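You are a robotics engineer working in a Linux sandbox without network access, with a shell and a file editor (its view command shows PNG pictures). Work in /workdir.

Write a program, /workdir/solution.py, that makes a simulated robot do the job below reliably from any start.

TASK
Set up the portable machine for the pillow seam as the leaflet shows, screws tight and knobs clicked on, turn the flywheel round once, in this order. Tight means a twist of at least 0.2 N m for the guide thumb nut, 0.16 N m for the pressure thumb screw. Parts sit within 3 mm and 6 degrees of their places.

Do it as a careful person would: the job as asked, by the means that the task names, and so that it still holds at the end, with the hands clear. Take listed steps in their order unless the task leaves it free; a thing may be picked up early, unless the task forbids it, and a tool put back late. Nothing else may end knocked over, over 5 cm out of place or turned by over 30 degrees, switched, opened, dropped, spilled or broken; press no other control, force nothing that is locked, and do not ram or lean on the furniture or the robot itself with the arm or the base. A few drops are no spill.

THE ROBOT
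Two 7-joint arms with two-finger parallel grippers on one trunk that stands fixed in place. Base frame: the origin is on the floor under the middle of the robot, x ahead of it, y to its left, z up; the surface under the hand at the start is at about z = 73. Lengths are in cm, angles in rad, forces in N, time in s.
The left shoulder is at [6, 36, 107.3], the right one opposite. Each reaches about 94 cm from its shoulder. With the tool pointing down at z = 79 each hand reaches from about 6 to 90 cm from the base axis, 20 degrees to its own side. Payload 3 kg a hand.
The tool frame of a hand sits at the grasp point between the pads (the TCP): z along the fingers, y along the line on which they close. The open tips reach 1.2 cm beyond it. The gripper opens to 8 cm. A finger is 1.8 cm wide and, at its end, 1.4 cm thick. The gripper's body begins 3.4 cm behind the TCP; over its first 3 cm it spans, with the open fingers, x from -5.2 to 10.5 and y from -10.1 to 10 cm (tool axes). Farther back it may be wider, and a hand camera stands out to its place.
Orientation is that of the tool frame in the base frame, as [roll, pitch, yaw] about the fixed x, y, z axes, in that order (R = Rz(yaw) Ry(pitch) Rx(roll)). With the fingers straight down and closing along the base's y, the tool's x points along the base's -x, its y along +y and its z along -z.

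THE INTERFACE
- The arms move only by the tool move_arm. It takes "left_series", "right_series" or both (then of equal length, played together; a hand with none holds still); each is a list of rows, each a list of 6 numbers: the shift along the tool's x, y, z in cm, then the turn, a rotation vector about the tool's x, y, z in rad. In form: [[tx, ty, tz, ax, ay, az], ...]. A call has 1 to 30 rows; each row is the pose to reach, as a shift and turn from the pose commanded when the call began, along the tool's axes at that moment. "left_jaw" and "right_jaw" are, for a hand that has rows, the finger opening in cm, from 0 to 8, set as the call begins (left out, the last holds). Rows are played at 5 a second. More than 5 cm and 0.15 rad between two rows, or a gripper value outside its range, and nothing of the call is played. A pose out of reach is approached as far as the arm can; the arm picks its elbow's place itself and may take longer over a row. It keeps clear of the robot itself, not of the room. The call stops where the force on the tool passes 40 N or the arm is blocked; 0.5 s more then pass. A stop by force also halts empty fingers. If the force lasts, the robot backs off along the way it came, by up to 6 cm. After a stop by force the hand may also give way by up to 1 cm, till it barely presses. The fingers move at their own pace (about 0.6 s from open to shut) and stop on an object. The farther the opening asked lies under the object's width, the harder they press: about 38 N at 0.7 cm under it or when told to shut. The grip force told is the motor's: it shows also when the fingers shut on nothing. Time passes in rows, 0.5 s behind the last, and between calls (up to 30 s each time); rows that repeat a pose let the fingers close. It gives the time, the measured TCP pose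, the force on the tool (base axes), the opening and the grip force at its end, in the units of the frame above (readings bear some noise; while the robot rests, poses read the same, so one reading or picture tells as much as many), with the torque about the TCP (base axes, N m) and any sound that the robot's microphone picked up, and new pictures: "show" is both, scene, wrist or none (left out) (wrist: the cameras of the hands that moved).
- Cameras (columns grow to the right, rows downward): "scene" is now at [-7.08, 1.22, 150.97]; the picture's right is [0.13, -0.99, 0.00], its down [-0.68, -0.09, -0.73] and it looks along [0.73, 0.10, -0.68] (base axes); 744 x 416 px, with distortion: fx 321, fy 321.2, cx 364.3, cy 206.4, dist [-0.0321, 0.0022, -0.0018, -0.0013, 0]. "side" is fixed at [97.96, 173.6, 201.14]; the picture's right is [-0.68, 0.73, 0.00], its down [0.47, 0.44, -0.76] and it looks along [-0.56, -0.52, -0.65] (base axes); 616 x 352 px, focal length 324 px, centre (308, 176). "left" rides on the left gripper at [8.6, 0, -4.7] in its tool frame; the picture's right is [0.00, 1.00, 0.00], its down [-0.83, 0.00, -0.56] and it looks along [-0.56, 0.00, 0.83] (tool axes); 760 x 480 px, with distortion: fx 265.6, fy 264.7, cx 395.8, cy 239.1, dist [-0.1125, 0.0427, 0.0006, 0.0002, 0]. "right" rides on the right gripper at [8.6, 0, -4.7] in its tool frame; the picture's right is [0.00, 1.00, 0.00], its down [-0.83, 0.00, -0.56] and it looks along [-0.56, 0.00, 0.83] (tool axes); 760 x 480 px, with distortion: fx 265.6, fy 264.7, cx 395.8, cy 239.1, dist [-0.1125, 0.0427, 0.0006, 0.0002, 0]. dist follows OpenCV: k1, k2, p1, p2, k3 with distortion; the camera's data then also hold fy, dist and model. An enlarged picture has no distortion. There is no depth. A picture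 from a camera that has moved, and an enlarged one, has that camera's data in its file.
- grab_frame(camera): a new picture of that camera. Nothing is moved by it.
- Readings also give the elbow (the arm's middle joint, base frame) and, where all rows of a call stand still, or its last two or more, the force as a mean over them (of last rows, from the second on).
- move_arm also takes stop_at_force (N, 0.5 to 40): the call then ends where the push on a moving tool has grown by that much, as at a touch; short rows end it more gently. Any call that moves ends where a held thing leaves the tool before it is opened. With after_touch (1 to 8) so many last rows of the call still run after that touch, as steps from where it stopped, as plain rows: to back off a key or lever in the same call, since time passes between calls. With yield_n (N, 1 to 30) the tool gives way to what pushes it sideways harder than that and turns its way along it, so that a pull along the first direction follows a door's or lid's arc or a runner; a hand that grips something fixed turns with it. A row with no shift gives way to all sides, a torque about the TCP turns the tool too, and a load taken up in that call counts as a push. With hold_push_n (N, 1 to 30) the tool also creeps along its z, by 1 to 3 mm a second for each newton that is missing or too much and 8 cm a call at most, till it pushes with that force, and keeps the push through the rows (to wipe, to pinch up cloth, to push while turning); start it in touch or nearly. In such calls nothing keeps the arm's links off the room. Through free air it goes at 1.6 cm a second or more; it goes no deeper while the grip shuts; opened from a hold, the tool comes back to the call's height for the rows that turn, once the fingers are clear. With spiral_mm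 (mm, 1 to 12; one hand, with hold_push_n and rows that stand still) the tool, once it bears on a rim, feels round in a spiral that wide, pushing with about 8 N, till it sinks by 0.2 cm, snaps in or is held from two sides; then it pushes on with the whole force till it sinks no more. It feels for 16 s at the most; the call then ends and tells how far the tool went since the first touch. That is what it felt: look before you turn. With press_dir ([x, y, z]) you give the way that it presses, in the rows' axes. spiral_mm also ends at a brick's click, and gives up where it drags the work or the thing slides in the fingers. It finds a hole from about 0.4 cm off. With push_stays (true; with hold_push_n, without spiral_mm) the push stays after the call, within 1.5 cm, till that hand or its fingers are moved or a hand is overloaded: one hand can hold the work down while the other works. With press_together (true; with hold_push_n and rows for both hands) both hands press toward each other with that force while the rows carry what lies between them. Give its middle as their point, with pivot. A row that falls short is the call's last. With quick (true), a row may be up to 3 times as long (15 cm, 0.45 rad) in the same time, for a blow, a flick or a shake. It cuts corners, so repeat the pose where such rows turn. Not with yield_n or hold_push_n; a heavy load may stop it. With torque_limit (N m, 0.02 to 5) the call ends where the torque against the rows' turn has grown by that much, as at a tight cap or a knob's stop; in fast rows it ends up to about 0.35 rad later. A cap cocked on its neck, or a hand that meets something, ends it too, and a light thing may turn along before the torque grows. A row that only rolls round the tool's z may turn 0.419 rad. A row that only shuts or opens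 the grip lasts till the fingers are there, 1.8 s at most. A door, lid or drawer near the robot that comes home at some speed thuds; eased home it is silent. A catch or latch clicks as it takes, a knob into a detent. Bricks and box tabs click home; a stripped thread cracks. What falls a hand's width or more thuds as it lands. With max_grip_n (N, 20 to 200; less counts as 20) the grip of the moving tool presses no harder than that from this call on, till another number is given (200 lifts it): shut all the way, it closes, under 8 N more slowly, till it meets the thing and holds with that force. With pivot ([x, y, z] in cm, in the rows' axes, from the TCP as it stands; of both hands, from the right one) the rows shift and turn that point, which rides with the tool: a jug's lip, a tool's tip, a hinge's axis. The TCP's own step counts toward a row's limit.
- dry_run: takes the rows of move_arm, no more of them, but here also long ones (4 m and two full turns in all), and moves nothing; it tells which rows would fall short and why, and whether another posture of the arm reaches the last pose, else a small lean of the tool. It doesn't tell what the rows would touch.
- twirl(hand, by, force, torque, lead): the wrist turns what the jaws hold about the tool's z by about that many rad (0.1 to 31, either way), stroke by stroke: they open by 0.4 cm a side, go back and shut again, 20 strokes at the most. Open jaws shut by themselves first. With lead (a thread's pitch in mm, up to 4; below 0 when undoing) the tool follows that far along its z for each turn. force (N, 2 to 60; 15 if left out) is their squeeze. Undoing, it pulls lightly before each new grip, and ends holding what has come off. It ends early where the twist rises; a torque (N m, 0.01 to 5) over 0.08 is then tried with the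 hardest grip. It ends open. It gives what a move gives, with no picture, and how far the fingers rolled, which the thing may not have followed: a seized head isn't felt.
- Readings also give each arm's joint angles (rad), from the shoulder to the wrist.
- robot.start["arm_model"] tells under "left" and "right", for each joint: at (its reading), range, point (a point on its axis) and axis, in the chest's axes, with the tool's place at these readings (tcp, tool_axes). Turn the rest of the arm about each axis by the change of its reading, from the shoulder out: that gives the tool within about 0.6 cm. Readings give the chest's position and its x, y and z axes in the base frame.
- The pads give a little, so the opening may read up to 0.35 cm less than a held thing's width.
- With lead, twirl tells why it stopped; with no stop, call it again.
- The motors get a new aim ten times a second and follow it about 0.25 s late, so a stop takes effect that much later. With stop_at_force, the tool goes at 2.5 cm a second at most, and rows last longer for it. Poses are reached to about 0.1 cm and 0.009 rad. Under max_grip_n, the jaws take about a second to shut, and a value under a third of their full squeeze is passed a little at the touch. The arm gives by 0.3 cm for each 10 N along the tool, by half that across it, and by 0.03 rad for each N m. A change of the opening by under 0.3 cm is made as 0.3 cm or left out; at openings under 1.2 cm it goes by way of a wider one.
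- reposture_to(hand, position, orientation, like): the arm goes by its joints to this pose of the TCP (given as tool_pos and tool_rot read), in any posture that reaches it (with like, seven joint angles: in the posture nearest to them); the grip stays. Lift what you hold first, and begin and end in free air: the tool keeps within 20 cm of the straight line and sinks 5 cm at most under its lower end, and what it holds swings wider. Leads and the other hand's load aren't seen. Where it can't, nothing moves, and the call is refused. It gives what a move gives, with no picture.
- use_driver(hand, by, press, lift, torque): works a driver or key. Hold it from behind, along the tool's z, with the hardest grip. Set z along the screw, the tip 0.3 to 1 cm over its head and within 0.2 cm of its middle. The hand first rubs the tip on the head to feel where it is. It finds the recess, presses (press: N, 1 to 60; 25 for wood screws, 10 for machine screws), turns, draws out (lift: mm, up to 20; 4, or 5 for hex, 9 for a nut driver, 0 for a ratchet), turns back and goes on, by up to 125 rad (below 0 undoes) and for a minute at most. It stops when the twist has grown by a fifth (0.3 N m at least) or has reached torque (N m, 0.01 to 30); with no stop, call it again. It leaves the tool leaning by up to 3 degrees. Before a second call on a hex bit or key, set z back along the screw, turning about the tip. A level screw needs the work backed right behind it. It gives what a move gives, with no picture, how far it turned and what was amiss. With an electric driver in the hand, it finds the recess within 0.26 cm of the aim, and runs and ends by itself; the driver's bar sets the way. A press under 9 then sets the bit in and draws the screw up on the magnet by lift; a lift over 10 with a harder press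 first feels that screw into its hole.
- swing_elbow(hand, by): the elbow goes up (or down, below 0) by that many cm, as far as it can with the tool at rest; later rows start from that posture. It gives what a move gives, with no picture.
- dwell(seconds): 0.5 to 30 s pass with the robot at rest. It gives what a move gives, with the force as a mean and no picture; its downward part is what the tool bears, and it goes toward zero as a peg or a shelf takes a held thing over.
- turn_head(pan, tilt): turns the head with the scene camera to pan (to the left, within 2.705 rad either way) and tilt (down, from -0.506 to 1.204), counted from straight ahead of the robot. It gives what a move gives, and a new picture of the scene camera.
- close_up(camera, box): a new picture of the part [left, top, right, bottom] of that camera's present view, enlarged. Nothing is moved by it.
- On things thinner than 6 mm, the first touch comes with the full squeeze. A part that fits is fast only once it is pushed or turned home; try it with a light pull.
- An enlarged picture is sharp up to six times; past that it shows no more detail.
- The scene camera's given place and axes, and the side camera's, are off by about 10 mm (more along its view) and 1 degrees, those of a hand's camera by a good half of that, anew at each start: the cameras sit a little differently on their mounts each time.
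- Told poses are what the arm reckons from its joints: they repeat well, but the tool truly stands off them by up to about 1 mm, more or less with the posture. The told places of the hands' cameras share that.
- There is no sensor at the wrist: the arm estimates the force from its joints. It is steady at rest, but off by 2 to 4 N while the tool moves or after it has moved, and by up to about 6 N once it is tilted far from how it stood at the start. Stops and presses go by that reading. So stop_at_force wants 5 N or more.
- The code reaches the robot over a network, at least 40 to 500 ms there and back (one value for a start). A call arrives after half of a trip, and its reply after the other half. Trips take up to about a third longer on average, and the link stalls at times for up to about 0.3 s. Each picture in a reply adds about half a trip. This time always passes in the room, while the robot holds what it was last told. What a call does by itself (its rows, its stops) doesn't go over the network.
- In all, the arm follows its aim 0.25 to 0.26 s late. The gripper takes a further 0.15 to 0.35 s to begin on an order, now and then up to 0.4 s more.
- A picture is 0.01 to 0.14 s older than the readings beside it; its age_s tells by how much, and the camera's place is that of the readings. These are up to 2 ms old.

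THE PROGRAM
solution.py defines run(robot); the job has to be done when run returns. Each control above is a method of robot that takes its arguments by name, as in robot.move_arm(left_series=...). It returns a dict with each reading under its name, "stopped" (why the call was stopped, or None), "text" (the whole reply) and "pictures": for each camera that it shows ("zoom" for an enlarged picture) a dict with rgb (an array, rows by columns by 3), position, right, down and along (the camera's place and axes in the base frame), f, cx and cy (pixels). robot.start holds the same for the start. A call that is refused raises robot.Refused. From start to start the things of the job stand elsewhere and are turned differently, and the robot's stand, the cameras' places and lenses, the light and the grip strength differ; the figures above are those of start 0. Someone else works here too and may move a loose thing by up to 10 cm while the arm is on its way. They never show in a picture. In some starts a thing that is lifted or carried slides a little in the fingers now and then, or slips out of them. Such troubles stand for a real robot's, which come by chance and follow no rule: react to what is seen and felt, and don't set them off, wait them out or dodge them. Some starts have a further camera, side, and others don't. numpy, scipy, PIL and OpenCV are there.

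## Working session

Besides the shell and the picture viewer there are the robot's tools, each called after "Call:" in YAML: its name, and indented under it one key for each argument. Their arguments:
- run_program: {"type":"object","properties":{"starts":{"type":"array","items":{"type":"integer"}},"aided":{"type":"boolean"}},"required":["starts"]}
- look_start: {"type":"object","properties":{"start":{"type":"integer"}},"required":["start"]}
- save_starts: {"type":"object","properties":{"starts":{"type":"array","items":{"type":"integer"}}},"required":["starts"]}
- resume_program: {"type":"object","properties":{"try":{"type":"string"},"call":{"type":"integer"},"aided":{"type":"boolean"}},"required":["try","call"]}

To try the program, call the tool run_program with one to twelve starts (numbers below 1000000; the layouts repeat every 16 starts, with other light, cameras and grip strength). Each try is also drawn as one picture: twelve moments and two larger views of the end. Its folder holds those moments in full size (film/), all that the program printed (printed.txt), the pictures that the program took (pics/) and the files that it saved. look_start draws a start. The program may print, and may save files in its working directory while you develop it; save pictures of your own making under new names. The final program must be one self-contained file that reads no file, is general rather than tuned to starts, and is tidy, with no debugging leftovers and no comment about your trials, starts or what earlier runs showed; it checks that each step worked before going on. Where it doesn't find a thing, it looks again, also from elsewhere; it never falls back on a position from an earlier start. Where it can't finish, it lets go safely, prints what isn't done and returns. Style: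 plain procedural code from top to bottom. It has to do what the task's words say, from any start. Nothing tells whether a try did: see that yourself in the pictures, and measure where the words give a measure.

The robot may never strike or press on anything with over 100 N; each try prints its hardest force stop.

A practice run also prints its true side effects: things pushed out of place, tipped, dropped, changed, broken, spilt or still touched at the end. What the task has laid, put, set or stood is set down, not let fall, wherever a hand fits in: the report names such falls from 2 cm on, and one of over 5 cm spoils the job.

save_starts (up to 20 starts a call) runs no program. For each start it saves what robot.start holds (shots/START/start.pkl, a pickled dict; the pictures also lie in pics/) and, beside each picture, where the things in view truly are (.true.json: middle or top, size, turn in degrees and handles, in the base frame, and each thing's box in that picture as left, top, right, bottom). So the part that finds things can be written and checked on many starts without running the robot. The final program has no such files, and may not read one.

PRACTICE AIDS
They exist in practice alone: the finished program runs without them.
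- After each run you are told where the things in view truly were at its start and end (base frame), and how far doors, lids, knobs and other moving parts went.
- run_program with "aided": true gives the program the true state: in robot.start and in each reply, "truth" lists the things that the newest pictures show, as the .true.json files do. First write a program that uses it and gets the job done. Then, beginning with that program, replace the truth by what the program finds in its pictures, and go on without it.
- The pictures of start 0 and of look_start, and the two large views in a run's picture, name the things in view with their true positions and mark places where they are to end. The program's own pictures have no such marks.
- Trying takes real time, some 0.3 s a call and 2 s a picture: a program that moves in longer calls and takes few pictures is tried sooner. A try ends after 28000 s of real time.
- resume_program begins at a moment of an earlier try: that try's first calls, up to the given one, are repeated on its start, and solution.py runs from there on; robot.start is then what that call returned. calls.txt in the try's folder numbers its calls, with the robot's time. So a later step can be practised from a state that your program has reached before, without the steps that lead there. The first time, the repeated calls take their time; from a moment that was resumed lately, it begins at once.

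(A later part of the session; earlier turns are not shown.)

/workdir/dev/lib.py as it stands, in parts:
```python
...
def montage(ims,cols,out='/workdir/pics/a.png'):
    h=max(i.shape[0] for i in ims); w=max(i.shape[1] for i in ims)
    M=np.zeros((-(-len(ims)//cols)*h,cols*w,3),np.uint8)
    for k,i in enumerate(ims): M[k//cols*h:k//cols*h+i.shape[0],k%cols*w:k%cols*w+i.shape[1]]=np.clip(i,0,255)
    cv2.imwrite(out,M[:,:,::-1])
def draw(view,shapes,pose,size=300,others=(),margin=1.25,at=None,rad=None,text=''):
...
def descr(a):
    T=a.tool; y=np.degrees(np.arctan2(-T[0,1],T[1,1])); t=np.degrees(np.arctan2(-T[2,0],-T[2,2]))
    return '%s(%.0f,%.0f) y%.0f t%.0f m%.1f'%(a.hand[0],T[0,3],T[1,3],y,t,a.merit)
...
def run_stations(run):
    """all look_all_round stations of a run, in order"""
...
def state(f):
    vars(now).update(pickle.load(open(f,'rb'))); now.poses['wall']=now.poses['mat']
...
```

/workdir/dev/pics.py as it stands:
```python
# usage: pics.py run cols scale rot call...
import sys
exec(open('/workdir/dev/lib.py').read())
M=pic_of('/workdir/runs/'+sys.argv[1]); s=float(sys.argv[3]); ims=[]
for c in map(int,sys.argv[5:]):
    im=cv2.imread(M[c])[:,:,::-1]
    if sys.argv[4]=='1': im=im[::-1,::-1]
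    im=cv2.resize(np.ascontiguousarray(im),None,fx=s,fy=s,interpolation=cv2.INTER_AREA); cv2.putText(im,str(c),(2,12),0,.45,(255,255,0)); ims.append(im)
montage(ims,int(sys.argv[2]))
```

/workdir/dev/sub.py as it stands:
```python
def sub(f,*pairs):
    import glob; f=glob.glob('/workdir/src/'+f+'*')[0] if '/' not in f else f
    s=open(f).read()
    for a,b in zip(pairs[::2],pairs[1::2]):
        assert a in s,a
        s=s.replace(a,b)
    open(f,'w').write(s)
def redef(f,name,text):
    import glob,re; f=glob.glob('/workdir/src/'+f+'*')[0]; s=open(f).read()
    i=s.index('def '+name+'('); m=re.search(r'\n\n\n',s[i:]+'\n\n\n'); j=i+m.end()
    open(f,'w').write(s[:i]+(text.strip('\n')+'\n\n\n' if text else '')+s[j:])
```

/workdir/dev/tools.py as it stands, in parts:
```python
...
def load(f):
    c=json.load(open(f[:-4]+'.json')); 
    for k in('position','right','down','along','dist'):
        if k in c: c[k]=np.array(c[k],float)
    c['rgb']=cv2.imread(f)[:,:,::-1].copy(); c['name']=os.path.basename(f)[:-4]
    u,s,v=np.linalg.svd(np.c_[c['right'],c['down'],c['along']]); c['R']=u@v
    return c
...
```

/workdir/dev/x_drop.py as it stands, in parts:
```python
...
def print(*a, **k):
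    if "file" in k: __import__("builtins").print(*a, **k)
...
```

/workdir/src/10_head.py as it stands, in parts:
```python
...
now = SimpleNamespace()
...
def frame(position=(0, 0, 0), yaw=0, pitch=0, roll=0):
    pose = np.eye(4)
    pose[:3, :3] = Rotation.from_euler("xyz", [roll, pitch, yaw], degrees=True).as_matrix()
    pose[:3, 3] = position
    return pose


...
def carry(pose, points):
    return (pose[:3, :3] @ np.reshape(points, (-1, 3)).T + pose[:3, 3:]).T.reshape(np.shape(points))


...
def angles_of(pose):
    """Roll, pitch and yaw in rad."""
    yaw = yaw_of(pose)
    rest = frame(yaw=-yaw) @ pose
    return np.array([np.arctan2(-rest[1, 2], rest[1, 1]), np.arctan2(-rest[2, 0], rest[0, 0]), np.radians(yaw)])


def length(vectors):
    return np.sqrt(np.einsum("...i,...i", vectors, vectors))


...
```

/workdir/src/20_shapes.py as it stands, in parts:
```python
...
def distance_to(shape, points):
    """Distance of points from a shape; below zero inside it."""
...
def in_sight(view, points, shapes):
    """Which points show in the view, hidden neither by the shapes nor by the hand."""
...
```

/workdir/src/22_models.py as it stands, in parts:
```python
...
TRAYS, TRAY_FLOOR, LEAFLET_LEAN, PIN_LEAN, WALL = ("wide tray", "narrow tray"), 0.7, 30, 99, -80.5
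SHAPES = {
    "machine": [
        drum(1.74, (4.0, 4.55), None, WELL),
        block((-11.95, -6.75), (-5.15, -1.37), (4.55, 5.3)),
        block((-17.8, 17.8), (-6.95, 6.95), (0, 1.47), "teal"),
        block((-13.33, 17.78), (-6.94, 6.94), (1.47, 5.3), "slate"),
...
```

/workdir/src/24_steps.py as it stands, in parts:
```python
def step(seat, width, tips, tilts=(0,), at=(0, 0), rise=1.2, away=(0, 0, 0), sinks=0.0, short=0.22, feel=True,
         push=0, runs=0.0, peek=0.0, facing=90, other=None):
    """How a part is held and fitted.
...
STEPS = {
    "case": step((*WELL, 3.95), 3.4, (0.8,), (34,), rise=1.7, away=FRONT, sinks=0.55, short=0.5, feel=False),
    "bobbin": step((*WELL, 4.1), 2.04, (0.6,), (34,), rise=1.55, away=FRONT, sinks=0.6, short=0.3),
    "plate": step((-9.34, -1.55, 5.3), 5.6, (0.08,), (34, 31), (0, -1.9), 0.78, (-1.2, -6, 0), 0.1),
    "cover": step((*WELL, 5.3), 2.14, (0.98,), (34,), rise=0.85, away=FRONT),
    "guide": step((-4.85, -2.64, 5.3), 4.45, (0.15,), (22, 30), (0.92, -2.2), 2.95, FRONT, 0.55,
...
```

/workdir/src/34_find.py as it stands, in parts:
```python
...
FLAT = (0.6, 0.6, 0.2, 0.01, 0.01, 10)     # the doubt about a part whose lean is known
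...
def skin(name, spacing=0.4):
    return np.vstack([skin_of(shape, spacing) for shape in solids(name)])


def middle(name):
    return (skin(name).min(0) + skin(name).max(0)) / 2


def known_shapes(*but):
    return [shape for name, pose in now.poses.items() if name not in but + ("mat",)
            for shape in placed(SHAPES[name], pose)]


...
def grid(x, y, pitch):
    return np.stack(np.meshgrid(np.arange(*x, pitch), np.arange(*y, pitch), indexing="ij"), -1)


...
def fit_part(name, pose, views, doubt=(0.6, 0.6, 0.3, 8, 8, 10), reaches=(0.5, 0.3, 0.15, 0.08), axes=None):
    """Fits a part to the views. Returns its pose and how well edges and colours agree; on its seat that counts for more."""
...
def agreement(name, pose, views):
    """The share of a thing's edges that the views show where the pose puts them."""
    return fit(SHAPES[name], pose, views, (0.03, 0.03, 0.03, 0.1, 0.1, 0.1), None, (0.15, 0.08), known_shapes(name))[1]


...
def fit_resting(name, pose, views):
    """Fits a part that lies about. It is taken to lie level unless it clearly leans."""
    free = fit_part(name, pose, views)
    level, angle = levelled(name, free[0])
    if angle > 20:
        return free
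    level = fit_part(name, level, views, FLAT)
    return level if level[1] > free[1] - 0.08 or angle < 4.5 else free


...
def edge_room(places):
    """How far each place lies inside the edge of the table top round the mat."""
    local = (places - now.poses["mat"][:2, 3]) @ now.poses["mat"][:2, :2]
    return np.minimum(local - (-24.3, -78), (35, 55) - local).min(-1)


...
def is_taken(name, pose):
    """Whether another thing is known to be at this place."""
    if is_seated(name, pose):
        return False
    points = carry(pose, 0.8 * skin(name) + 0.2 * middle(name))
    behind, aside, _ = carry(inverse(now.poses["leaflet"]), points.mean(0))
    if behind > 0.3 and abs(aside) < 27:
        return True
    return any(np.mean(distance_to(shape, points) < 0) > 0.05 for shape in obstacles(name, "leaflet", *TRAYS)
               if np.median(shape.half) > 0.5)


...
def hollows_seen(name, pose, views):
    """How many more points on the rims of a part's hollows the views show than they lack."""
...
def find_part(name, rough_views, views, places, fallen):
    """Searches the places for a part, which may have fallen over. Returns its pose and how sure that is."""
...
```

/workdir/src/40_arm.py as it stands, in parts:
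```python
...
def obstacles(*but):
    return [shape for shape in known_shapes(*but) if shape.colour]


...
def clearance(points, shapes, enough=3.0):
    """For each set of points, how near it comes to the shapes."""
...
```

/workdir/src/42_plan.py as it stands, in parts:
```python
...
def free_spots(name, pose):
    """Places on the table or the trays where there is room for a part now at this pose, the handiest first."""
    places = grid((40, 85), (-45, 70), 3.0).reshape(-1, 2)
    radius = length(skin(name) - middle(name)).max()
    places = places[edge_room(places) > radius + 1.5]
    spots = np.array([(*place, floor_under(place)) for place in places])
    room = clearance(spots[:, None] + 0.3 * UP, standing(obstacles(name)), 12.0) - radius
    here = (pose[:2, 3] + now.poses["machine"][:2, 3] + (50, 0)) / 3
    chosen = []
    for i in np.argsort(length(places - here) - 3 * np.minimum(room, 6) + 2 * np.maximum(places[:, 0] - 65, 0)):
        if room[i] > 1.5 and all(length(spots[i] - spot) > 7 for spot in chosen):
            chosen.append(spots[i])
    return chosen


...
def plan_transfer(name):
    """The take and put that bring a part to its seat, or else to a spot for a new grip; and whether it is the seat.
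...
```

```bash
cd /workdir; sed -n '/===== plate/,$p' runs/050_start196/log.txt | cut -c1-200 | head -60; sed -n '165,182p;284,292p' runs/050_start196/trace.txt | cut -c1-200
```

```text
[163 259s] ===== plate
[164 263s] plan plate l(59,38) y-0 t31 m3.9 l(66,22) y-20 t31 m1.5 True
[167 268s] seen 0.88 [ 0.04  0.02 -0.04] ERR [ 0.06 -0.1   0.05] tilt 0/0
[169 273s] seen 0.93 [0. 0. 0.] ERR [ 0.06 -0.1   0.05] tilt 0/0
[171 277s] seen 0.93 [-0.01 -0.    0.01] ERR [ 0.05 -0.1   0.06] tilt 0/0
[176 287s] gripped 5.5 5.6
[178 288s] in hand 0.94 0.95 [-0.05 -0.07 -0.28] ERR [ 0.09 -0.17  0.06] tilt 0/0
[178 288s] route (array([ 6.76, 14.34]), 9)
[179 292s] stopped row 9 (left hand): the held thing left the tool;  [-0.7, 0.5, -0.9] short by [ 0.25 -1.68  0.94]
[179 292s] SETBACK stopped in row 9 (left hand): the held thing left the tool
[197 308s] found plate 0.66 ERR [-0.    0.96  0.03] tilt 170/8
[205 343s] found plate 0.46 ERR [ 3.37 -9.53  4.42] tilt 180/8
[213 380s] found plate 0.69 ERR [ 6.23 -9.57  3.95] tilt 0/8
[214 413s] swing off [0.188, 0.056, 0.262, 1.93, -0.009, 1.241, 0.106] [0.41 0.06 0.04 1.93 0.01 1.25 0.09] None
[284 462s] found plate 0.65 ERR [-0.02 -0.14  0.07] tilt 171/8
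[284 462s] plan drag plate
[288 499s] seen 0.53 [ 0.11  0.03 -0.03] ERR [ 0.09 -0.12  0.04] tilt 171/8
[289 507s] stopped row 5 (left hand): the force on the tool changed  [-1.2, 0.1, 0.0] short by [ 3.1   1.1  -0.07]
[289 507s] SETBACK stopped in row 5 (left hand): the force on the tool changed by as much as was asked
[290 510s] MOVED [ 0.6 -0.1  0.  -2.   0. ]
[290 510s] SHIFT case [ 0.9 -0.1  0. ] since 289 move_arm hands 11 70
[307 525s] found plate 0.44 ERR [  7.44 -14.8   20.33] tilt 180/8
[315 561s] found plate 0.37 ERR [-0.3  -0.05  0.66] tilt 0/8
[323 597s] found plate 0.39 ERR [-0.29 -0.11  0.61] tilt 0/8
[324 629s] swing off [0.173, 0.059, 0.278, 1.927, -0.007, 1.248, 0.103] [0.41 0.06 0.04 1.93 0.01 1.25 0.09] None
[394 677s] found plate 0.47 ERR [-0.01  0.99  0.03] tilt 180/8
[394 677s] SETBACK the plate is nowhere to be seen
[466 760s] found plate 0.53 ERR [-0.09  0.55  0.33] tilt 158/8
[466 760s] plan drag plate
[470 799s] seen 0.44 [ 0.17  0.07 -0.18] ERR [0.09 0.62 0.16] tilt 158/8
[472 807s] seen 0.26 [-0.1  -0.24  0.08] ERR [-0.01  0.38  0.24] tilt 158/8
[472 807s] SETBACK the plate is not where it was
[490 826s] found plate 0.33 ERR [-0.26 -0.21  0.28] tilt 180/8
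[498 858s] found plate 0.36 ERR [-0.3  -0.06  0.21] tilt 180/8
[506 894s] found plate 0.26 ERR [  8.17 -11.82  19.76] tilt 0/8
[507 928s] swing off [0.162, 0.058, 0.286, 1.93, -0.005, 1.241, 0.105] [0.41 0.06 0.04 1.93 0.01 1.25 0.09] None
[577 976s] found plate 0.40 ERR [-0.16  0.28  0.24] tilt 0/8
[577 976s] SETBACK the plate is nowhere to be seen
[649 1060s] found plate 0.65 ERR [ 0.03 -0.09  0.12] tilt 10/8
[649 1060s] plan drag plate
[649 1060s] SETBACK no hand gets at the plate
[666 1104s] found plate 0.41 ERR [  7.82 -15.32  19.84] tilt 180/8
[674 1124s] found plate 0.30 ERR [  7.9  -14.76  20.94] tilt 180/8
[682 1160s] found plate 0.30 ERR [  7.9  -14.76  20.94] tilt 180/8
[683 1184s] swing off [0.169, 0.059, 0.283, 1.927, -0.007, 1.248, 0.105] [0.41 0.06 0.04 1.93 0.01 1.25 0.09] None
[753 1232s] found plate 0.40 ERR [-0.38  0.18  0.62] tilt 180/8
[753 1232s] SETBACK the plate is nowhere to be seen
[825 1317s] found plate 0.66 ERR [ 0.03 -0.09  0.08] tilt 9/8
[825 1317s] plan drag plate
[825 1317s] SETBACK no hand gets at the plate
[842 1361s] found plate 0.57 ERR [-0.23 -0.28  0.51] tilt 0/8
[850 1396s] found plate 0.40 ERR [  8.13 -15.28  19.89] tilt 7/8
[858 1432s] found plate 0.40 ERR [  8.13 -15.28  19.89] tilt 7/8
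[859 1466s] swing off [0.171, 0.054, 0.278, 1.934, -0.005, 1.239, 0.101] [0.41 0.06 0.04 1.93 0.01 1.25 0.09] None
[929 1515s] found plate 0.48 ERR [-0.05  0.57  0.32] tilt 23/8
[929 1515s] SETBACK the plate is nowhere to be seen
[1001 1600s] found plate 0.53 ERR [-0.04  0.68  0.25] tilt 170/8
[1001 1600s] plan over plate l(59,31) y5 t15 m3.8 l(56,22) y65 t-85 m8.0 r(59,18) y-115 t-85 m6.3
[1005 1638s] seen 0.35 [-0.04  0.2  -0.07] ERR [-0.07  0.88  0.19] tilt 170/8
[1005 1638s] SETBACK the plate is not where it was
[165] repos {} None None [-13.91 -12.34  -3.85] yaw 20 tilt 0  
[166] move_ {'left_jaw': 6.6} None None [-13.91 -12.34  -3.85] yaw 20 tilt 0  
[167] close {} None None [-13.91 -12.34  -3.85] yaw 20 tilt 0  
[168] move_ {'stop_at_force': 12} None None [-13.91 -12.34  -3.85] yaw 20 tilt 0  
[169] close {} None None [-13.91 -12.34  -3.85] yaw 20 tilt 0  
[170] move_ {'stop_at_force': 12} None None [-13.91 -12.34  -3.85] yaw 20 tilt 0  
[171] close {} None None [-13.91 -12.34  -3.85] yaw 20 tilt 0  
[172] move_ {} None None [-13.91 -12.34  -3.85] yaw 20 tilt 0  
[173] move_ {} None None [-13.91 -12.34  -3.85] yaw 20 tilt 0  
[174] move_ {} None None [-13.91 -12.34  -3.85] yaw 20 tilt 0  
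[175] move_ {'stop_at_force': 8} None None [-13.91 -12.34  -3.85] yaw 20 tilt 0  
[176] move_ {'left_jaw': 0.0} None None [-13.91 -12.34  -3.85] yaw 20 tilt 0  
[177] move_ {} [0.6, -0.9, -3.1] [59.43 38.42 79.93] [-13.97 -12.47   0.15] yaw 20 tilt 0  
[178] close {} [0.6, -0.9, -3.1] [59.43 38.42 79.93] [-13.97 -12.47   0.15] yaw 20 tilt 0  
[179] move_ {} [-0.7, 0.5, -0.9] [60.8  26.64 86.52] [-6.69 -9.07 -4.45] yaw 20 tilt 8  
[180] move_ {'left_jaw': 6.6} [0.0, 0.6, -0.9] [60.82 26.64 86.53] [-6.69 -9.07 -4.45] yaw 20 tilt 8  
[181] move_ {} None None [-6.69 -9.07 -4.45] yaw 20 tilt 8  
[182] repos {} None None [-6.69 -9.07 -4.45] yaw 20 tilt 8  
[284] close {} None None [-6.69 -9.07 -4.45] yaw 20 tilt 8  
[285] repos {} None None [-6.69 -9.07 -4.45] yaw 20 tilt 8  
[286] repos {} None None [-6.69 -9.07 -4.45] yaw 20 tilt 8  
[287] move_ {'left_jaw': 0.0} None None [-6.69 -9.07 -4.45] yaw 20 tilt 8  
[288] close {} None None [-6.69 -9.07 -4.45] yaw 20 tilt 8  
[289] move_ {'stop_at_force': 12} None None [-6.79 -9.11 -4.45] yaw 21 tilt 8  
[290] move_ {} None None [ -6.27 -10.26  -4.55] yaw 23 tilt 8  
[291] move_ {} None None [ -6.27 -10.26  -4.55] yaw 23 tilt 8  
[292] repos {} None None [ -6.27 -10.26  -4.55] yaw 23 tilt 8  
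```

```bash
cd /workdir; python3 dev/pics.py 050_start196 3 0.6 1 182 189 190 191 192 196 197 198 199 2>&1 | tail -3; sed -n 178,215p runs/050_start196/calls.txt | cut -c1-120
```

```text
    im=cv2.imread(M[c])[:,:,::-1]
                  ~^^^
KeyError: 182
178 288.6 s close_up
179 291.6 s move_arm
180 294.0 s move_arm
181 297.1 s move_arm
182 299.4 s reposture_to
183 301.5 s move_arm
184 302.6 s dwell
185 302.8 s grab_frame
186 303.0 s close_up
187 303.2 s close_up
188 303.4 s close_up
189 303.6 s close_up
190 304.9 s reposture_to
191 306.6 s move_arm
192 307.7 s dwell
193 307.8 s grab_frame
194 308.1 s close_up
195 308.3 s close_up
196 308.5 s close_up
197 308.7 s close_up
198 340.3 s reposture_to
199 342.0 s move_arm
200 343.1 s dwell
201 343.3 s grab_frame
202 343.5 s close_up
203 343.7 s close_up
204 344.0 s close_up
205 344.2 s close_up
206 376.7 s reposture_to
207 378.3 s move_arm
208 379.5 s dwell
209 379.6 s grab_frame
210 379.9 s close_up
211 380.1 s close_up
212 380.3 s close_up
213 380.5 s close_up
214 412.9 s reposture_to
215 414.0 s dwell
```

```bash
cd /workdir; python3 dev/pics.py 050_start196 3 0.7 1 178 185 193 201 209 288 2>&1 | tail -3
```

```text
(no output)
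```

View /workdir/pics/a.png

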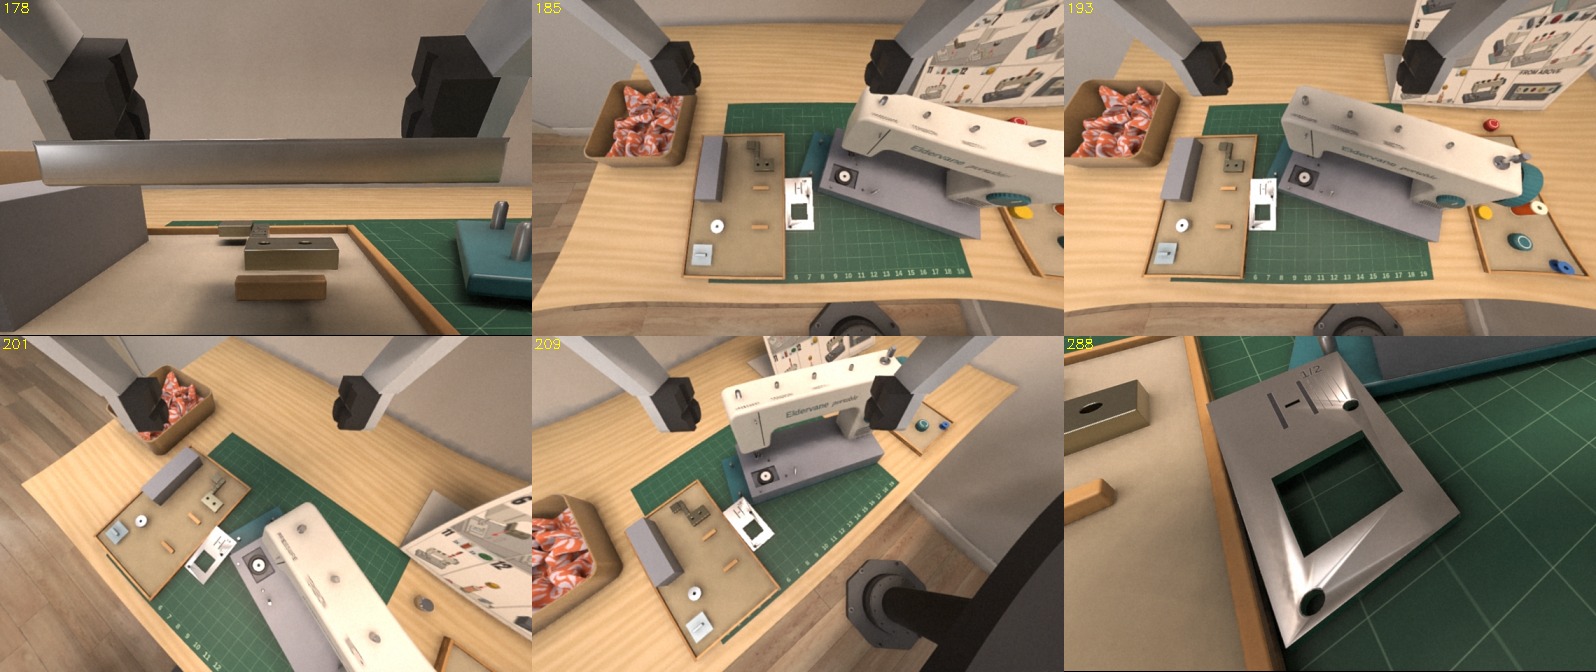

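```bash
cd /workdir; cat > /tmp/p.py <<'E'
exec(open('dev/lib.py').read())
run='runs/050_start196'; state(run+'/state_plate.pkl'); S=run_stations(run); print(len(S))
now.handled.add('plate'); now.poses.pop('plate')
P=frame((61.9,30.6,74.0),-89,0,8)@frame(-middle('plate'))
for k,st in (('2',S[10:12]),('4',S[10:14]),('all',S[10:24])):
    V=sum([v[1:] for v in st],[]); near=[v for v in V if in_sight(v,carry(P,[middle('plate')]),[])[0]]
    f=fit_resting('plate',P,near); print(k,len(near),f[1],carry(f[0],middle('plate')),np.degrees(angles_of(f[0])), 'edges',agreement('plate',f[0],near))
    o=fit_resting('plate',f[0]@frame(2*middle('plate'),pitch=180),near); print(' over',o[1],carry(o[0],middle('plate')),np.degrees(angles_of(o[0])))
    print(' hollows',hollows_seen('plate',f[0],near),hollows_seen('plate',o[0],near), is_taken('plate',f[0]))
    if k=='4': montage([draw(v,SHAPES['plate'],p,300,known_shapes('plate')) for p in (f[0],o[0]) for v in near[:5]],min(5,len(near))); G=f[0]
pickle.dump(G,open('/tmp/G.pkl','wb'))
E
python3 /tmp/p.py
```

```text
120
2 4 0.9035309195420081 [61.897 30.447 74.093] [  0.001   0.    -89.711] edges 0.8986297133581369
 over 0.8401518156389608 [61.896 30.445 74.083] [179.999  -0.     90.242]
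 hollows 596.4883 475.50317 True
4 7 0.9285314878943991 [61.889 30.458 74.138] [  8.258  -3.45  -89.957] edges 0.9281913233797625
 over 0.7909765133747507 [61.889 30.46  74.067] [179.999  -0.     90.472]
 hollows 1110.7733 796.53595 False
all 15 0.8686194778827242 [61.89  30.452 74.147] [  8.029  -3.405 -89.922] edges 0.8698964316846702
 over 0.7388659316376519 [61.886 30.472 74.014] [179.998   0.001  90.516]
 hollows 1810.2333 1267.0215 False
```

View /workdir/pics/a.png

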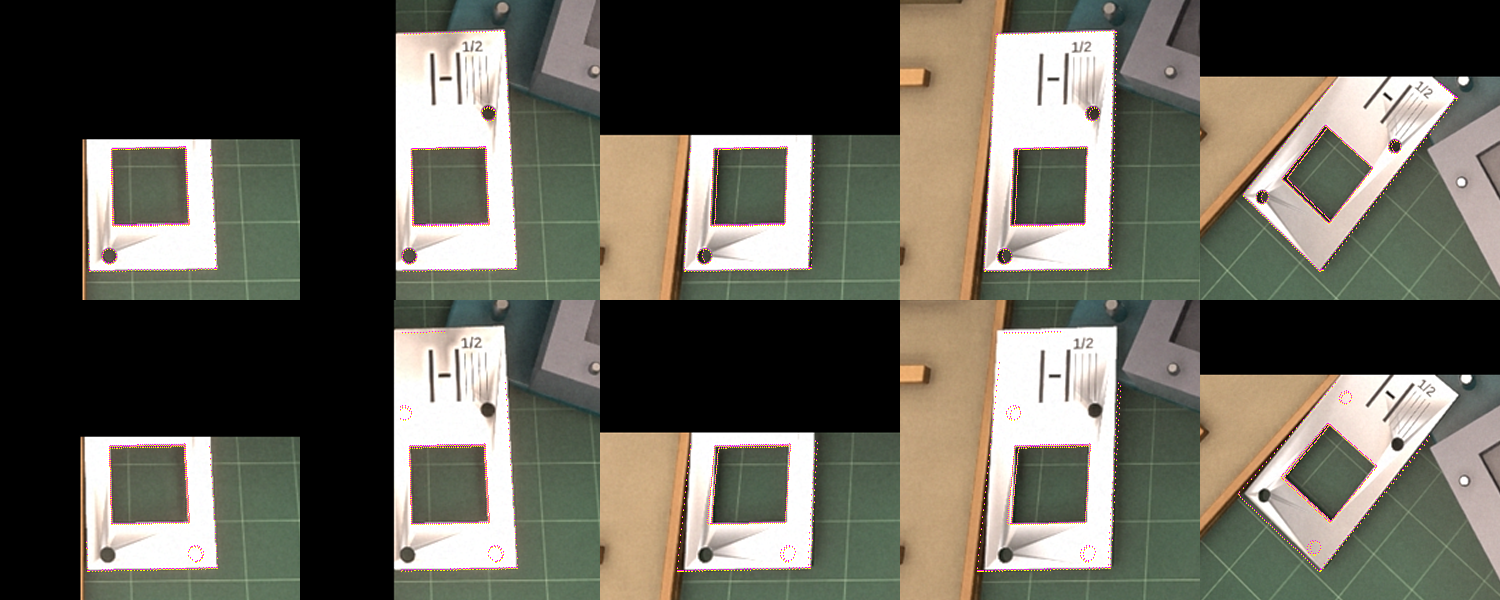

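```bash
cd /workdir; cat > /tmp/e.py <<'E'
exec(open('dev/sub.py').read())
sub('34','''    return any(np.mean(distance_to(shape, points) < 0) > 0.05 for shape in obstacles(name, "leaflet", *TRAYS)
               if np.median(shape.half) > 0.5)''','''    return any(np.mean(distance_to(shape, points) < 0) > (0.3 if shape.half[2] < 1 and shape.half[0] > 9 else 0.05)
               for shape in obstacles(name, "leaflet", *TRAYS) if np.median(shape.half) > 0.5)''',
'"""Whether another thing is known to be at this place."""','"""Whether another thing is known to be at this place. A part may lean on the machine\'s low base."""')
E
cp -r src src_050; python3 /tmp/e.py
cat > /tmp/p.py <<'E'
exec(open('dev/lib.py').read())
run='runs/050_start196'; state(run+'/state_plate.pkl'); S=run_stations(run)
now.handled.add('plate'); now.poses.pop('plate')
places=grid((60.8-18,60.8+18),(26.6-18,26.6+18),.3)
for st in (S[10:12],S[10:13],S[10:14]):
    t=time.time(); p,s=find_part('plate',[v[0] for v in st],sum([v[1:] for v in st],[]),places,True)
    print(s,carry(p,middle('plate')),np.degrees(angles_of(p)),time.time()-t)
E
python3 /tmp/p.py
```

```text
0.9035704311723557 [61.897 30.447 74.093] [  0.001   0.    -89.712] 12.237805843353271
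0.8633351155110098 [61.892 30.46  74.148] [  0.001   0.    -89.485] 78.11225867271423
0.9212817810277673 [61.888 30.46  74.135] [  8.314  -3.405 -89.98 ] 22.928019046783447
```

```bash
cd /workdir; cat > /tmp/p.py <<'E'
exec(open('dev/lib.py').read())
run='runs/050_start196'; state(run+'/state_plate.pkl'); S=run_stations(run)
now.handled.add('plate'); now.poses.pop('plate')
P=frame((61.897,30.447,74.093),-89.7)@frame(-middle('plate'))
for st in (S[10:12],S[10:13],S[10:14]):
    V=sum([v[1:] for v in st],[]); near=[v for v in V if in_sight(v,carry(P,[middle('plate')]),[])[0]]
    for p,s in (fit_part('plate',P,near),fit_part('plate',P,near,FLAT)):
        print('%.2f'%s,carry(p,middle('plate')),np.degrees(angles_of(p)),clearance(carry(p,skin('plate'))[None],obstacles('plate')))
G=pickle.load(open('/tmp/G.pkl','rb'))
st=pickle.load(open('shots/4/start.pkl','rb')); now.readings=st
for name,pose in (('true',G),('level',P)):
  now.poses['plate']=pose
  for other_ in (None,(1.9,(0,-4.35),0,0.08),(1.1,(2.25,-1.7),90,0.08)):
    STEPS['plate'].other=other_
    try:
        t,p,d=plan_transfer('plate'); print(name,other_,descr(t),descr(p),d,t.width,t.opening)
    except Setback as e: print(name,other_,e)
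E
python3 /tmp/p.py
```

```text
0.92 [61.894 30.452 74.127] [  7.93   -3.244 -89.886] [-0.011]
0.90 [61.897 30.447 74.09 ] [  0.001   0.    -89.713] [-0.005]
0.92 [61.89  30.456 74.146] [  8.28   -3.569 -89.953] [-0.014]
0.86 [61.892 30.46  74.145] [  0.001   0.    -89.486] [-0.039]
0.93 [61.889 30.458 74.138] [  8.252  -3.454 -89.957] [-0.014]
0.85 [61.889 30.463 74.071] [  0.001  -0.    -89.455] [-0.044]
true None no hand can bring the plate to its place
true (1.9, (0, -4.35), 0, 0.08) l(57,31) y91 t-3 m7.0 l(56,70) y25 t0 m8.1 False 1.9 3.6
true (1.1, (2.25, -1.7), 90, 0.08) l(60,28) y0 t8 m6.9 l(56,64) y-20 t0 m8.1 False 1.1 2.8
level None l(60,30) y0 t0 m5.6 l(56,67) y-20 t0 m8.1 False 5.6 6.6
level (1.9, (0, -4.35), 0, 0.08) l(58,30) y-90 t0 m7.4 l(54,67) y-110 t0 m7.8 False 1.9 3.6
level (1.1, (2.25, -1.7), 90, 0.08) l(60,28) y0 t0 m6.4 l(56,64) y-20 t0 m8.1 False 1.1 2.8
```

```bash
cd /workdir; for r in 044 045 047 048 049 050; do echo "== $r: $(ls -d runs/${r}_* | wc -l) starts"; for d in runs/${r}_*; do [ -f $d/log.txt ] && awk -v d=${d##*start} '/=====/{s=$4" "$5} /SETBACK.*(left the tool|not in the fingers|turned in the fingers)/{printf "%s:%s ", d, s}' $d/log.txt; done; echo; done; grep -h -E "left the tool|not in the fingers" runs/046_*/printed.txt | cut -d: -f1 | sort | uniq -c | tr '\n' ' '; grep -n '"plate": step' src_044/24_steps.py final_a.py
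```

```text
== 044: 10 starts
164:nut  167:extension  167:extension  167:extension  167:extension  167:extension  167:extension  167:extension  167:extension  167:extension  167:extension  169:nut  169:extension  169:screw  170:guide  170:felt  172:screw  172:screw  173:pin  
== 045: 1 starts
172:screw  
== 047: 0 starts

== 048: 6 starts
148:nut  148:nut  154:guide  
== 049: 12 starts
193:width knob 193:tension knob 193:screw  194:felt  196:spare bobbin 196:felt  
== 050: 12 starts
196:plate  197:plate  197:nut  197:width knob 202:plate  204:nut  204:nut  204:tension knob 
      1 bobbin       1 cap       1 extension       1 nut src_044/24_steps.py:21:    "plate": step((-9.34, -1.55, 5.3), 5.6, (-0.1, 0.08), (34, 31), (0, -1.9), 0.78, (-1.2, -6, 0), 0.1),
final_a.py:320:    "plate": step((-9.34, -1.55, 5.3), 5.6, (-0.1, 0.08), (34, 31), (0, -1.9), 0.78, (-1.2, -6, 0), 0.1),ls: cannot access 'runs/047_*': No such file or directory
```

```bash
cd /workdir; for s in 197 202; do sed -n '/===== plate/,/===== cover/p' runs/050_start$s/log.txt | cut -c1-150 | grep -v -E "machine 0|seen|found" | head -14; done; for d in runs/050_*; do [ -f $d/log.txt ] && sed -n '/===== plate/,/===== cover/p' $d/log.txt | grep -E "in hand" | sed -E 's/.*in hand [0-9.]+ [0-9.]+ (\[[^]]*\]).*/\1/' | tr -d '\n' | sed -E 's/  +/ /g' | cut -c1-200; echo; done
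```

```text
[182 306s] ===== plate
[183 310s] plan plate l(64,34) y-0 t31 m3.6 l(72,16) y0 t31 m2.7 True
[192 331s] gripped 5.53 5.6
[193 333s] stopped row 6 (left hand): the held thing left the tool;  [-0.9, 0.6, -1.9] short by [ 0.02 -0.01 -0.03]
[193 333s] SETBACK stopped in row 6 (left hand): the held thing left the tool
[211 351s] plan plate l(64,34) y-0 t31 m0.6 l(72,16) y0 t31 m2.7 True
[223 391s] gripped 5.51 5.6
[225 393s] in hand 0.90 0.49 [0.   0.01 0.04] ERR [-0.01  0.1   0.05] tilt 0/0
[225 393s] route (array([ 6.97, 14.44]), 14)
[227 399s] posture [ 0.85  0.52 -0.48  2.23  0.32 -0.05  0.17] [ 0.81  0.51 -0.47  2.24  0.16 -0.05  0.3 ]
[229 401s] in hand 0.85 0.51 [0.   0.01 2.86] ERR [-0.14  0.02  0.1 ] tilt 3/3
[231 404s] in hand 0.92 0.61 [-0.   -0.   -0.01] ERR [-0.04  0.03  0.04] tilt 0/0
[233 410s] in hand 0.92 0.52 [-0.    0.    0.04] ERR [-0.11  0.09  0.06] tilt 0/0
[238 420s] lowered [-0.06  0.02 -0.09] [-2.5, 0.3, -1.0] ERR [-0.08  0.11 -0.  ] tilt 0/0
[158 244s] ===== plate
[159 248s] plan plate r(54,29) y-0 t31 m4.4 r(62,12) y-10 t31 m2.7 True
[171 272s] gripped 5.48 5.6
[173 273s] in hand 0.76 0.79 [0.03 0.05 0.57] ERR [-0.14 -0.02 -0.03] tilt 1/0
[173 273s] route (array([ 6.93, 14.42]), 9)
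[174 276s] stopped row 7 (right hand): the held thing left the tool; [-0.2, -0.6, 1.0] short by [ 0.71 -4.53  2.08]
[174 276s] SETBACK stopped in row 7 (right hand): the held thing left the tool
[193 298s] plan plate r(54,21) y-13 t31 m4.1 r(62,12) y-10 t31 m-0.3 True
[203 325s] gripped 5.48 5.6
[205 327s] in hand 0.56 0.60 [0.06 0.11 0.06] ERR [-0.17  0.05 -0.04] tilt 0/1
[205 327s] route (array([ 6.83, 14.42]), 7)
[207 331s] posture [ 1.26  0.71 -0.49  1.76 -0.34  0.5   1.37] [ 1.34  0.74 -0.57  1.78 -0.24  0.47  1.32]
[209 333s] in hand 0.57 0.61 [ 0.01  0.01 -0.1 ] ERR [-0.1  -0.01  0.  ] tilt 0/1
[211 336s] in hand 0.60 0.58 [-0.   -0.    0.01] ERR [-0.14  0.01  0.  ] tilt 0/1
[-0.02 -0.04 0. ][-0. -0. 0.05][ 0. -0. 0.][-0. -0. 0.02]

[-0.05 -0.07 -0.28]

[0. 0.01 0.04][0. 0.01 2.86][-0. -0. -0.01][-0. 0. 0.04]

[0. 0.01 0. ][-0. 0. 0.05][ 0. -0. -0.03][-0. 0. 0.01]

[0.01 0.04 0.26][-0.01 0.01 -0.01][-0.01 0.01 -0.03][-0.01 0. -0.03]


[0.02 0.03 0.11][ 0. -0. 0.03][-0. -0. -0.01][-0. 0. 0.01]

[0.03 0.05 0.57][0.06 0.11 0.06][ 0.01 0.01 -0.1 ][-0. -0. 0.01][-0.02 -0.03 -0.93]

[-0.01 -0.02 -0.04][ 0. 0. -0.05][-0. -0. 0.02][ 0. 0. -0.03]

[-0.01 -0.02 0.04][-0. 0.01 -0.02][0.02 0.04 0.56][ 0. -0. -0.05][0.16 0.27 2.72][-0.03 -0.04 -0.38]

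[-0.04 -0.06 -0.12][-0. 0. -0.1][ 0. 0. -0.02][ 0. 0. -0.04]

[-0.03 -0.03 -0.18][-0. 0. -0.08][-0. 0. -0.04][-0. 0. -0.07]
```

```bash
cd /workdir; for d in runs/048_* runs/049_* runs/050_*; do [ -f $d/log.txt ] && echo "${d#runs/} $(sed -n '/===== plate/,/===== cover/p' $d/log.txt | grep -E "lowered|SETBACK|pressed|SEATED" | sed -E 's/.*lowered \[ *[-0-9.]+ +[-0-9.]+ +([-0-9.]+) *\].*ERR \[ *[-0-9.]+ +[-0-9.]+ +([-0-9.]+) *\].*/\1(e\2)/; s/.*pressed.*/P/; s/.*SETBACK.*/S/; s/.*SEATED.*/OK/' | tr '\n' ' ' | cut -c1-140)"; done; grep -n -B3 -A3 "SETBACK" runs/049_start190/log.txt | cut -c1-150 | head -30
```

```text
048_start148 0.16(e0.08) OK 
048_start154 0.09(e0.07) OK 
048_start167 0.12(e0.03) OK 
048_start172 0.09(e-0.04) -0.05(e0.14) OK 
048_start175 0.07(e-0.04) OK 
048_start177 0.29(e0.03) P 0.33(e0.07) 0.84(e0.57) P 0.85(e0.49) S S S 10.03(e0.76) -0.06(e-0.03) 0.32(e0.25) P 0.07(e0.1) OK 
049_start177 0.26(e0.11) P 0.26(e0.11) 0.33(e0.06) P 0.25(e-0.01) 0.39(e0.02) P 0.26(e-0.01) 0.38(e0.02) P 0.25(e0.08) S S S 8.03(e-0.2) 0.04(e-0.02) OK 
049_start186 0.18(e-0.03) OK 
049_start187 0.1(e0.02) OK 
049_start188 -0.04(e-0.01) -0.07(e-0.) OK 
049_start189 0.16(e0.03) OK 
049_start190 0.28(e0.14) P 0.27(e0.13) 0.23(e0.13) P 0.24(e0.13) 0.4(e0.09) P 0.21(e0.1) OK 
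049_start191 0.12(e-0.05) OK 
049_start192 -0.04(e-0.11) -0.09(e-0.08) OK 
049_start193 0.09(e0.04) OK 
049_start194 -0.(e0.02) OK 
049_start195 0.26(e0.05) P 0.27(e0.07) 0.28(e0.06) P 0.27(e0.06) 0.41(e0.02) P 0.24(e-0.04) 0.35(e-0.05) P 0.24(e0.04) 0.28(e-0.13) P 0.23(e-0.17) S -0.1
049_start196 0.28(e0.15) P 0.28(e0.14) 0.73(e0.12) P 0.25(e0.15) 0.48(e0.17) P 0.29(e0.18) 0.3(e0.19) P 0.28(e0.17) 0.28(e0.17) P 0.29(e0.18) 0.29(e0.16)
050_start190 0.09(e0.08) OK 
050_start196 S S S S S S S S S S 
050_start197 S -0.09(e-0.) OK 
050_start198 -0.09(e0.01) OK 
050_start199 -0.08(e-0.04) OK 
050_start200 
050_start201 -0.04(e0.11) OK 
050_start202 S -0.15(e-0.05) OK 
050_start203 -0.1(e-0.03) OK 
050_start204 -0.04(e-0.08) S -0.13(e-0.19) OK 
050_start205 0.02(e0.13) OK 
050_start206 -0.02(e0.13) OK 
152-[282 527s] seen 0.78 [-0.    0.01 -0.01] ERR [ 0.11  0.07 -0.02] tilt 0/0
153-[284 532s] seen 0.73 [-0.  0. -0.] ERR [ 0.11  0.07 -0.03] tilt 0/0
154-[285 536s] stopped row 2 (left hand): the force on the tool changed  [-0.6, 0.2, -0.4] short by [ 0.11 -0.12 -0.85]
155:[285 536s] SETBACK stopped in row 2 (left hand): the force on the tool changed by as much as was asked
156-[303 553s] found guide 0.90 ERR [ 0.11  0.06 -0.06] tilt 0/0
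157-[303 553s] plan guide l(76,38) y120 t-30 m0.4 l(48,7) y-134 t-30 m7.3 False
158-[306 565s] seen 0.77 [0.01 0.02 0.04] ERR [ 0.12  0.08 -0.03] tilt 0/0
159-[308 570s] seen 0.72 [ 0.01 -0.   -0.  ] ERR [ 0.12  0.08 -0.03] tilt 0/0
160-[309 573s] stopped row 2 (left hand): the force on the tool changed  [-1.2, -0.5, 0.6] short by [ 0.12  0.04 -0.86]
161:[309 573s] SETBACK stopped in row 2 (left hand): the force on the tool changed by as much as was asked
162-[327 592s] found guide 0.89 ERR [ 0.13  0.06 -0.17] tilt 0/0
163-[327 592s] plan guide l(76,38) y120 t-30 m-2.6 l(48,7) y-134 t-30 m7.3 False
164-[330 603s] seen 0.78 [-0.02  0.02  0.11] ERR [ 0.12  0.08 -0.06] tilt 0/0
165-[332 608s] seen 0.71 [-0.   -0.01  0.04] ERR [ 0.11  0.07 -0.02] tilt 0/0
166-[333 611s] stopped row 2 (left hand): the force on the tool changed  [-2.0, -0.1, 1.4] short by [ 0.14 -0.16 -0.85]
167:[333 611s] SETBACK stopped in row 2 (left hand): the force on the tool changed by as much as was asked
168-[351 630s] found guide 0.90 ERR [0.08 0.07 0.01] tilt 0/0
169-[351 630s] plan guide l(76,38) y120 t-30 m-5.6 l(48,7) y-134 t-30 m7.3 False
170-[354 642s] seen 0.76 [ 0.02 -0.   -0.02] ERR [ 0.1   0.07 -0.  ] tilt 0/0
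171-[356 646s] seen 0.71 [ 0.01  0.   -0.04] ERR [ 0.11  0.07 -0.04] tilt 0/0
172-[357 650s] stopped row 2 (left hand): the force on the tool changed  [-1.9, 0.6, 0.8] short by [ 0.13 -0.13 -0.88]
173:[357 650s] SETBACK stopped in row 2 (left hand): the force on the tool changed by as much as was asked
174-[375 668s] found guide 0.89 ERR [ 0.12  0.07 -0.09] tilt 0/0
175-[375 668s] plan guide l(76,38) y120 t-30 m-8.6 l(48,7) y-134 t-30 m7.3 False
176-[378 679s] seen 0.78 [ 0.01 -0.    0.06] ERR [ 0.14  0.06 -0.02] tilt 0/0
177-[380 684s] seen 0.71 [ 0.    0.   -0.04] ERR [ 0.14  0.07 -0.06] tilt 0/0
178-[381 687s] stopped row 2 (left hand): the force on the tool changed  [-0.3, -1.1, 0.0] short by [ 0.17 -0.11 -0.9 ]
179:[381 687s] SETBACK stopped in row 2 (left hand): the force on the tool changed by as much as was asked
180-[399 705s] found guide 0.90 ERR [0.07 0.07 0.01] tilt 0/0
181-[399 705s] plan guide l(76,38) y120 t-30 m-11.6 l(48,7) y-134 t-30 m7.3 False
```

```bash
cd /workdir; cat > /tmp/e.py <<'E'
exec(open('dev/sub.py').read())
sub('24','''    "plate": step((-9.34, -1.55, 5.3), 5.6, (0.08,), (34, 31), (0, -1.9), 0.78, (-1.2, -6, 0), 0.1),''',
'''    "plate": step((-9.34, -1.55, 5.3), 5.6, (-0.03, 0.08), (34, 31), (0, -1.9), 0.78, (-1.2, -6, 0), 0.1, 0.27,
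                  other=(1.9, (0, -4.35), 0, 0.08)),''')
sub('34','''    return level if level[1] > free[1] - 0.08 or angle < 4.5 else free''','''    return level if level[1] > free[1] - 0.08 * (radius_of(name) < 5) or angle < 4.5 else free''',
'"""Fits a part that lies about. It is taken to lie level unless it clearly leans."""','"""Fits a part that lies about. It is taken to lie level unless it clearly leans, which shows better on a large one."""',
'''def known_shapes(''','''def radius_of(name):
    return length(skin(name) - middle(name)).max()


def known_shapes(''')
sub('42','''    radius = length(skin(name) - middle(name)).max()
    places = places[edge_room(places) > radius + 1.5]''','''    places = places[edge_room(places) > radius_of(name) + 1.5]''','12.0) - radius\n','12.0) - radius_of(name)\n')
E
python3 /tmp/e.py; sed -n '/===== pin/,/===== spool/p' runs/050_start197/log.txt | grep -v -E "machine 0|posture|route" | sed -E 's/  +/ /g' | cut -c1-150 | head -60
```

```text
[984 2161s] ===== pin
[985 2164s] plan pin r(75,-28) y115 t24 m6.2 r(69,5) y-177 t-75 m3.9 False
[988 2173s] seen 0.90 [ 0.19 0.1 -0.11] ERR [-0.06 0.03 -0.07] tilt 99/99
[990 2178s] seen 0.89 [-0. -0.04 0.07] ERR [-0.06 -0. -0. ] tilt 99/99
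[992 2181s] seen 0.78 [-0.01 0. -0. ] ERR [-0.06 -0. -0. ] tilt 99/99
[997 2191s] gripped 2.29 2.36
[999 2193s] in hand 0.80 0.80 [-0.01 -0.01 1.04] ERR [-0.04 -0.16 0.05] tilt 98/99
[1003 2204s] in hand 0.86 0.90 [-0.05 0.01 -0.42] ERR [ 0.1 -0.1 0.17] tilt 1/1
[1004 2206s] !! move_arm None ['the right forearm leant on something, up to 46 N']
[1004 2206s] stopped row 1 (right hand): the arm was blocked; the comm [-0.2, 0.6, -1.2] short by [ 0.06 -0.12 -2.25]
[1004 2206s] SETBACK stopped in row 1 (right hand): the arm was blocked
[1009 2234s] in hand 0.88 0.87 [0. 0.01 0.89] ERR [-0.22 -0.02 0.08] tilt 98/99
[1011 2239s] lowered [ 0.03 -0.01 -0.06] [2.3, 0.3, 0.7] ERR [-0.17 -0.01 0.01] tilt 99/99
[1031 2263s] found pin 0.91 ERR [-0.02 0.12 0.07] tilt 99/99
[1031 2263s] plan pin r(60,3) y-177 t-51 m3.5 r(69,5) y3 t48 m4.8 False
[1035 2278s] seen 0.85 [ 0.04 -0.23 -0.04] ERR [ 0.01 -0.11 0.02] tilt 99/99
[1037 2283s] seen 0.82 [ 0.01 0. -0.08] ERR [ 0.03 -0.1 -0.06] tilt 99/99
[1039 2286s] seen 0.85 [ 0.01 -0. -0.16] ERR [ 0.03 -0.11 -0.2 ] tilt 99/99
[1041 2291s] gripped 2.29 2.36
[1043 2293s] in hand 0.54 0.92 [-0.27 0.04 -0.7 ] ERR [ 0.02 -0.05 -0.2 ] tilt 99/99
[1047 2304s] in hand 0.80 0.83 [ 0. -0. -0.04] ERR [0.21 0.07 0.1 ] tilt 0/0
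[1049 2309s] lowered [ 0.01 -0.02 -0.04] [0.9, 1.5, 0.7] ERR [0.28 0.02 0.09] tilt 0/0
[1050 2311s] plan pin l(70,5) y3 t25 m5.6 l(76,1) y-27 t25 m7.3 True
[1056 2327s] seen 0.79 [-0.24 0.07 -0.15] ERR [0.04 0.1 0.08] tilt 0/0
[1058 2332s] seen 0.81 [ 0.02 -0.01 -0.09] ERR [0.06 0.09 0.03] tilt 0/0
[1060 2335s] seen 0.85 [-0.01 -0.01 -0.08] ERR [0.05 0.08 0.04] tilt 0/0
[1065 2344s] gripped 0.58 0.6
[1067 2346s] in hand 0.76 0.76 [0.02 0.04 0.04] ERR [-0.03 0.07 -0.01] tilt 1/1
[1071 2355s] in hand 0.75 0.77 [ 0. 0.01 -0.63] ERR [-0.01 0.08 0. ] tilt 1/0
[1073 2359s] in hand 0.70 0.76 [ 0. 0.01 -0.13] ERR [0. 0.06 0.03] tilt 0/0
[1075 2361s] in hand 0.70 0.76 [-0. 0. -0.61] ERR [ 0.04 0. -0.02] tilt 1/0
[1077 2364s] in hand 0.68 0.68 [-0. 0. 0.01] ERR [ 0.05 0.02 -0. ] tilt 1/1
[1082 2373s] stopped row 9 (left hand): the force on the tool changed [0.1, 1.3, -1.4] short by [-0.02 0.03 -0.57]
[1082 2373s] lowered [ 0.01 -0.05 0.42] [0.1, 1.3, -1.4] ERR [ 0.24 -0.13 -0.28] tilt 2/6
[1083 2376s] !! move_arm snap []
[1083 2376s] pressed 28 [ 0.24 -0.14 -0.28] [-0.3, 0.9, 27.5] ['heard: snap'] [-0.11 -0.33 0.03] yaw 225 tilt 5
[1089 2384s] SEATED pin 0.75 [ 0.02 0.06 -0.01 3.31 -1.66 0. ] true [-0.11 -0.33 0.03] yaw 225 tilt 4
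[1089 2384s] ===== felt
[1090 2387s] plan felt r(72,-24) y-45 t-35 m7.8 r(76,1) y137 t-35 m5.3 True
[1094 2397s] seen 0.88 [ 0.03 -0.03 0.04] ERR [ 0.06 -0.03 0.12] tilt 0/0
[1096 2402s] seen 0.83 [ 0. 0.01 -0.01] ERR [ 0.06 -0.02 0.11] tilt 0/0
[1098 2405s] seen 0.78 [ 0. -0. -0.04] ERR [ 0.07 -0.03 0.07] tilt 0/0
[1103 2415s] gripped 3.08 3.18
[1105 2417s] in hand 0.68 0.79 [-0.03 0.14 -1.42] ERR [ 0.1 0.02 -0.04] tilt 1/0
[1110 2433s] in hand 0.75 0.76 [-0. 0. 0.13] ERR [ 0.1 -0.08 -0.06] tilt 1/0
[1110 2433s] pin 0.53 [ 0.02 -0.07 -0.02 0.5 -1.08 0. ] ERR [ 0.26 -0.21 0.03] tilt 1/4
[1112 2437s] in hand 0.77 0.77 [-0. 0.01 -0.05] ERR [ 0.01 -0.15 -0.03] tilt 1/0
[1112 2437s] pin 0.52 [-0.03 -0.1 0. 0.36 -0.68 0. ] ERR [ 0.23 -0.19 0.05] tilt 1/4
[1114 2440s] in hand 0.74 0.70 [ 0. -0. -0.05] ERR [ 0.01 -0.1 -0.07] tilt 1/0
[1114 2440s] pin 0.54 [-0.03 -0.09 -0.01 0.36 -0.86 -0. ] ERR [ 0.23 -0.17 0.04] tilt 1/4
[1116 2444s] in hand 0.74 0.78 [ 0. -0. -0.05] ERR [-0.01 -0.14 -0.04] tilt 2/0
[1116 2444s] pin 0.57 [-0.04 -0.09 0.01 0.42 -0.84 -0. ] ERR [ 0.22 -0.16 0.06] tilt 1/4
[1121 2453s] stopped row 7 (right hand): the force on the tool changed [1.8, 0.9, 0.0] short by [ 0.03 -0.16 -4.73]
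[1121 2453s] lowered [-0.1 0.18 5.64] [1.8, 0.9, 0.0] ERR [-0.05 0.13 -0.15] tilt 1/1
[1125 2460s] in hand 0.66 0.71 [ 0.01 -0.01 0.1 ] ERR [ 0.04 -0.09 -0.11] tilt 1/0
[1125 2460s] pin 0.52 [ 0.01 -0.07 -0.03 0.62 -0.98 0. ] ERR [ 0.25 -0.17 0.03] tilt 1/5
[1127 2464s] in hand 0.74 0.75 [ 0. -0. 0.01] ERR [ 0.02 -0.04 -0.06] tilt 1/1
[1127 2464s] pin 0.57 [-0.02 -0.1 -0.02 0.26 -1.02 -0. ] ERR [ 0.23 -0.15 0.03] tilt 1/5
[1129 2466s] in hand 0.75 0.76 [-0. 0. -0.06] ERR [-0.02 -0.06 -0.1 ] tilt 1/1
[1129 2466s] pin 0.57 [-0.03 -0.09 -0.04 0.29 -0.95 0. ] ERR [ 0.22 -0.14 -0.01] tilt 1/5
```

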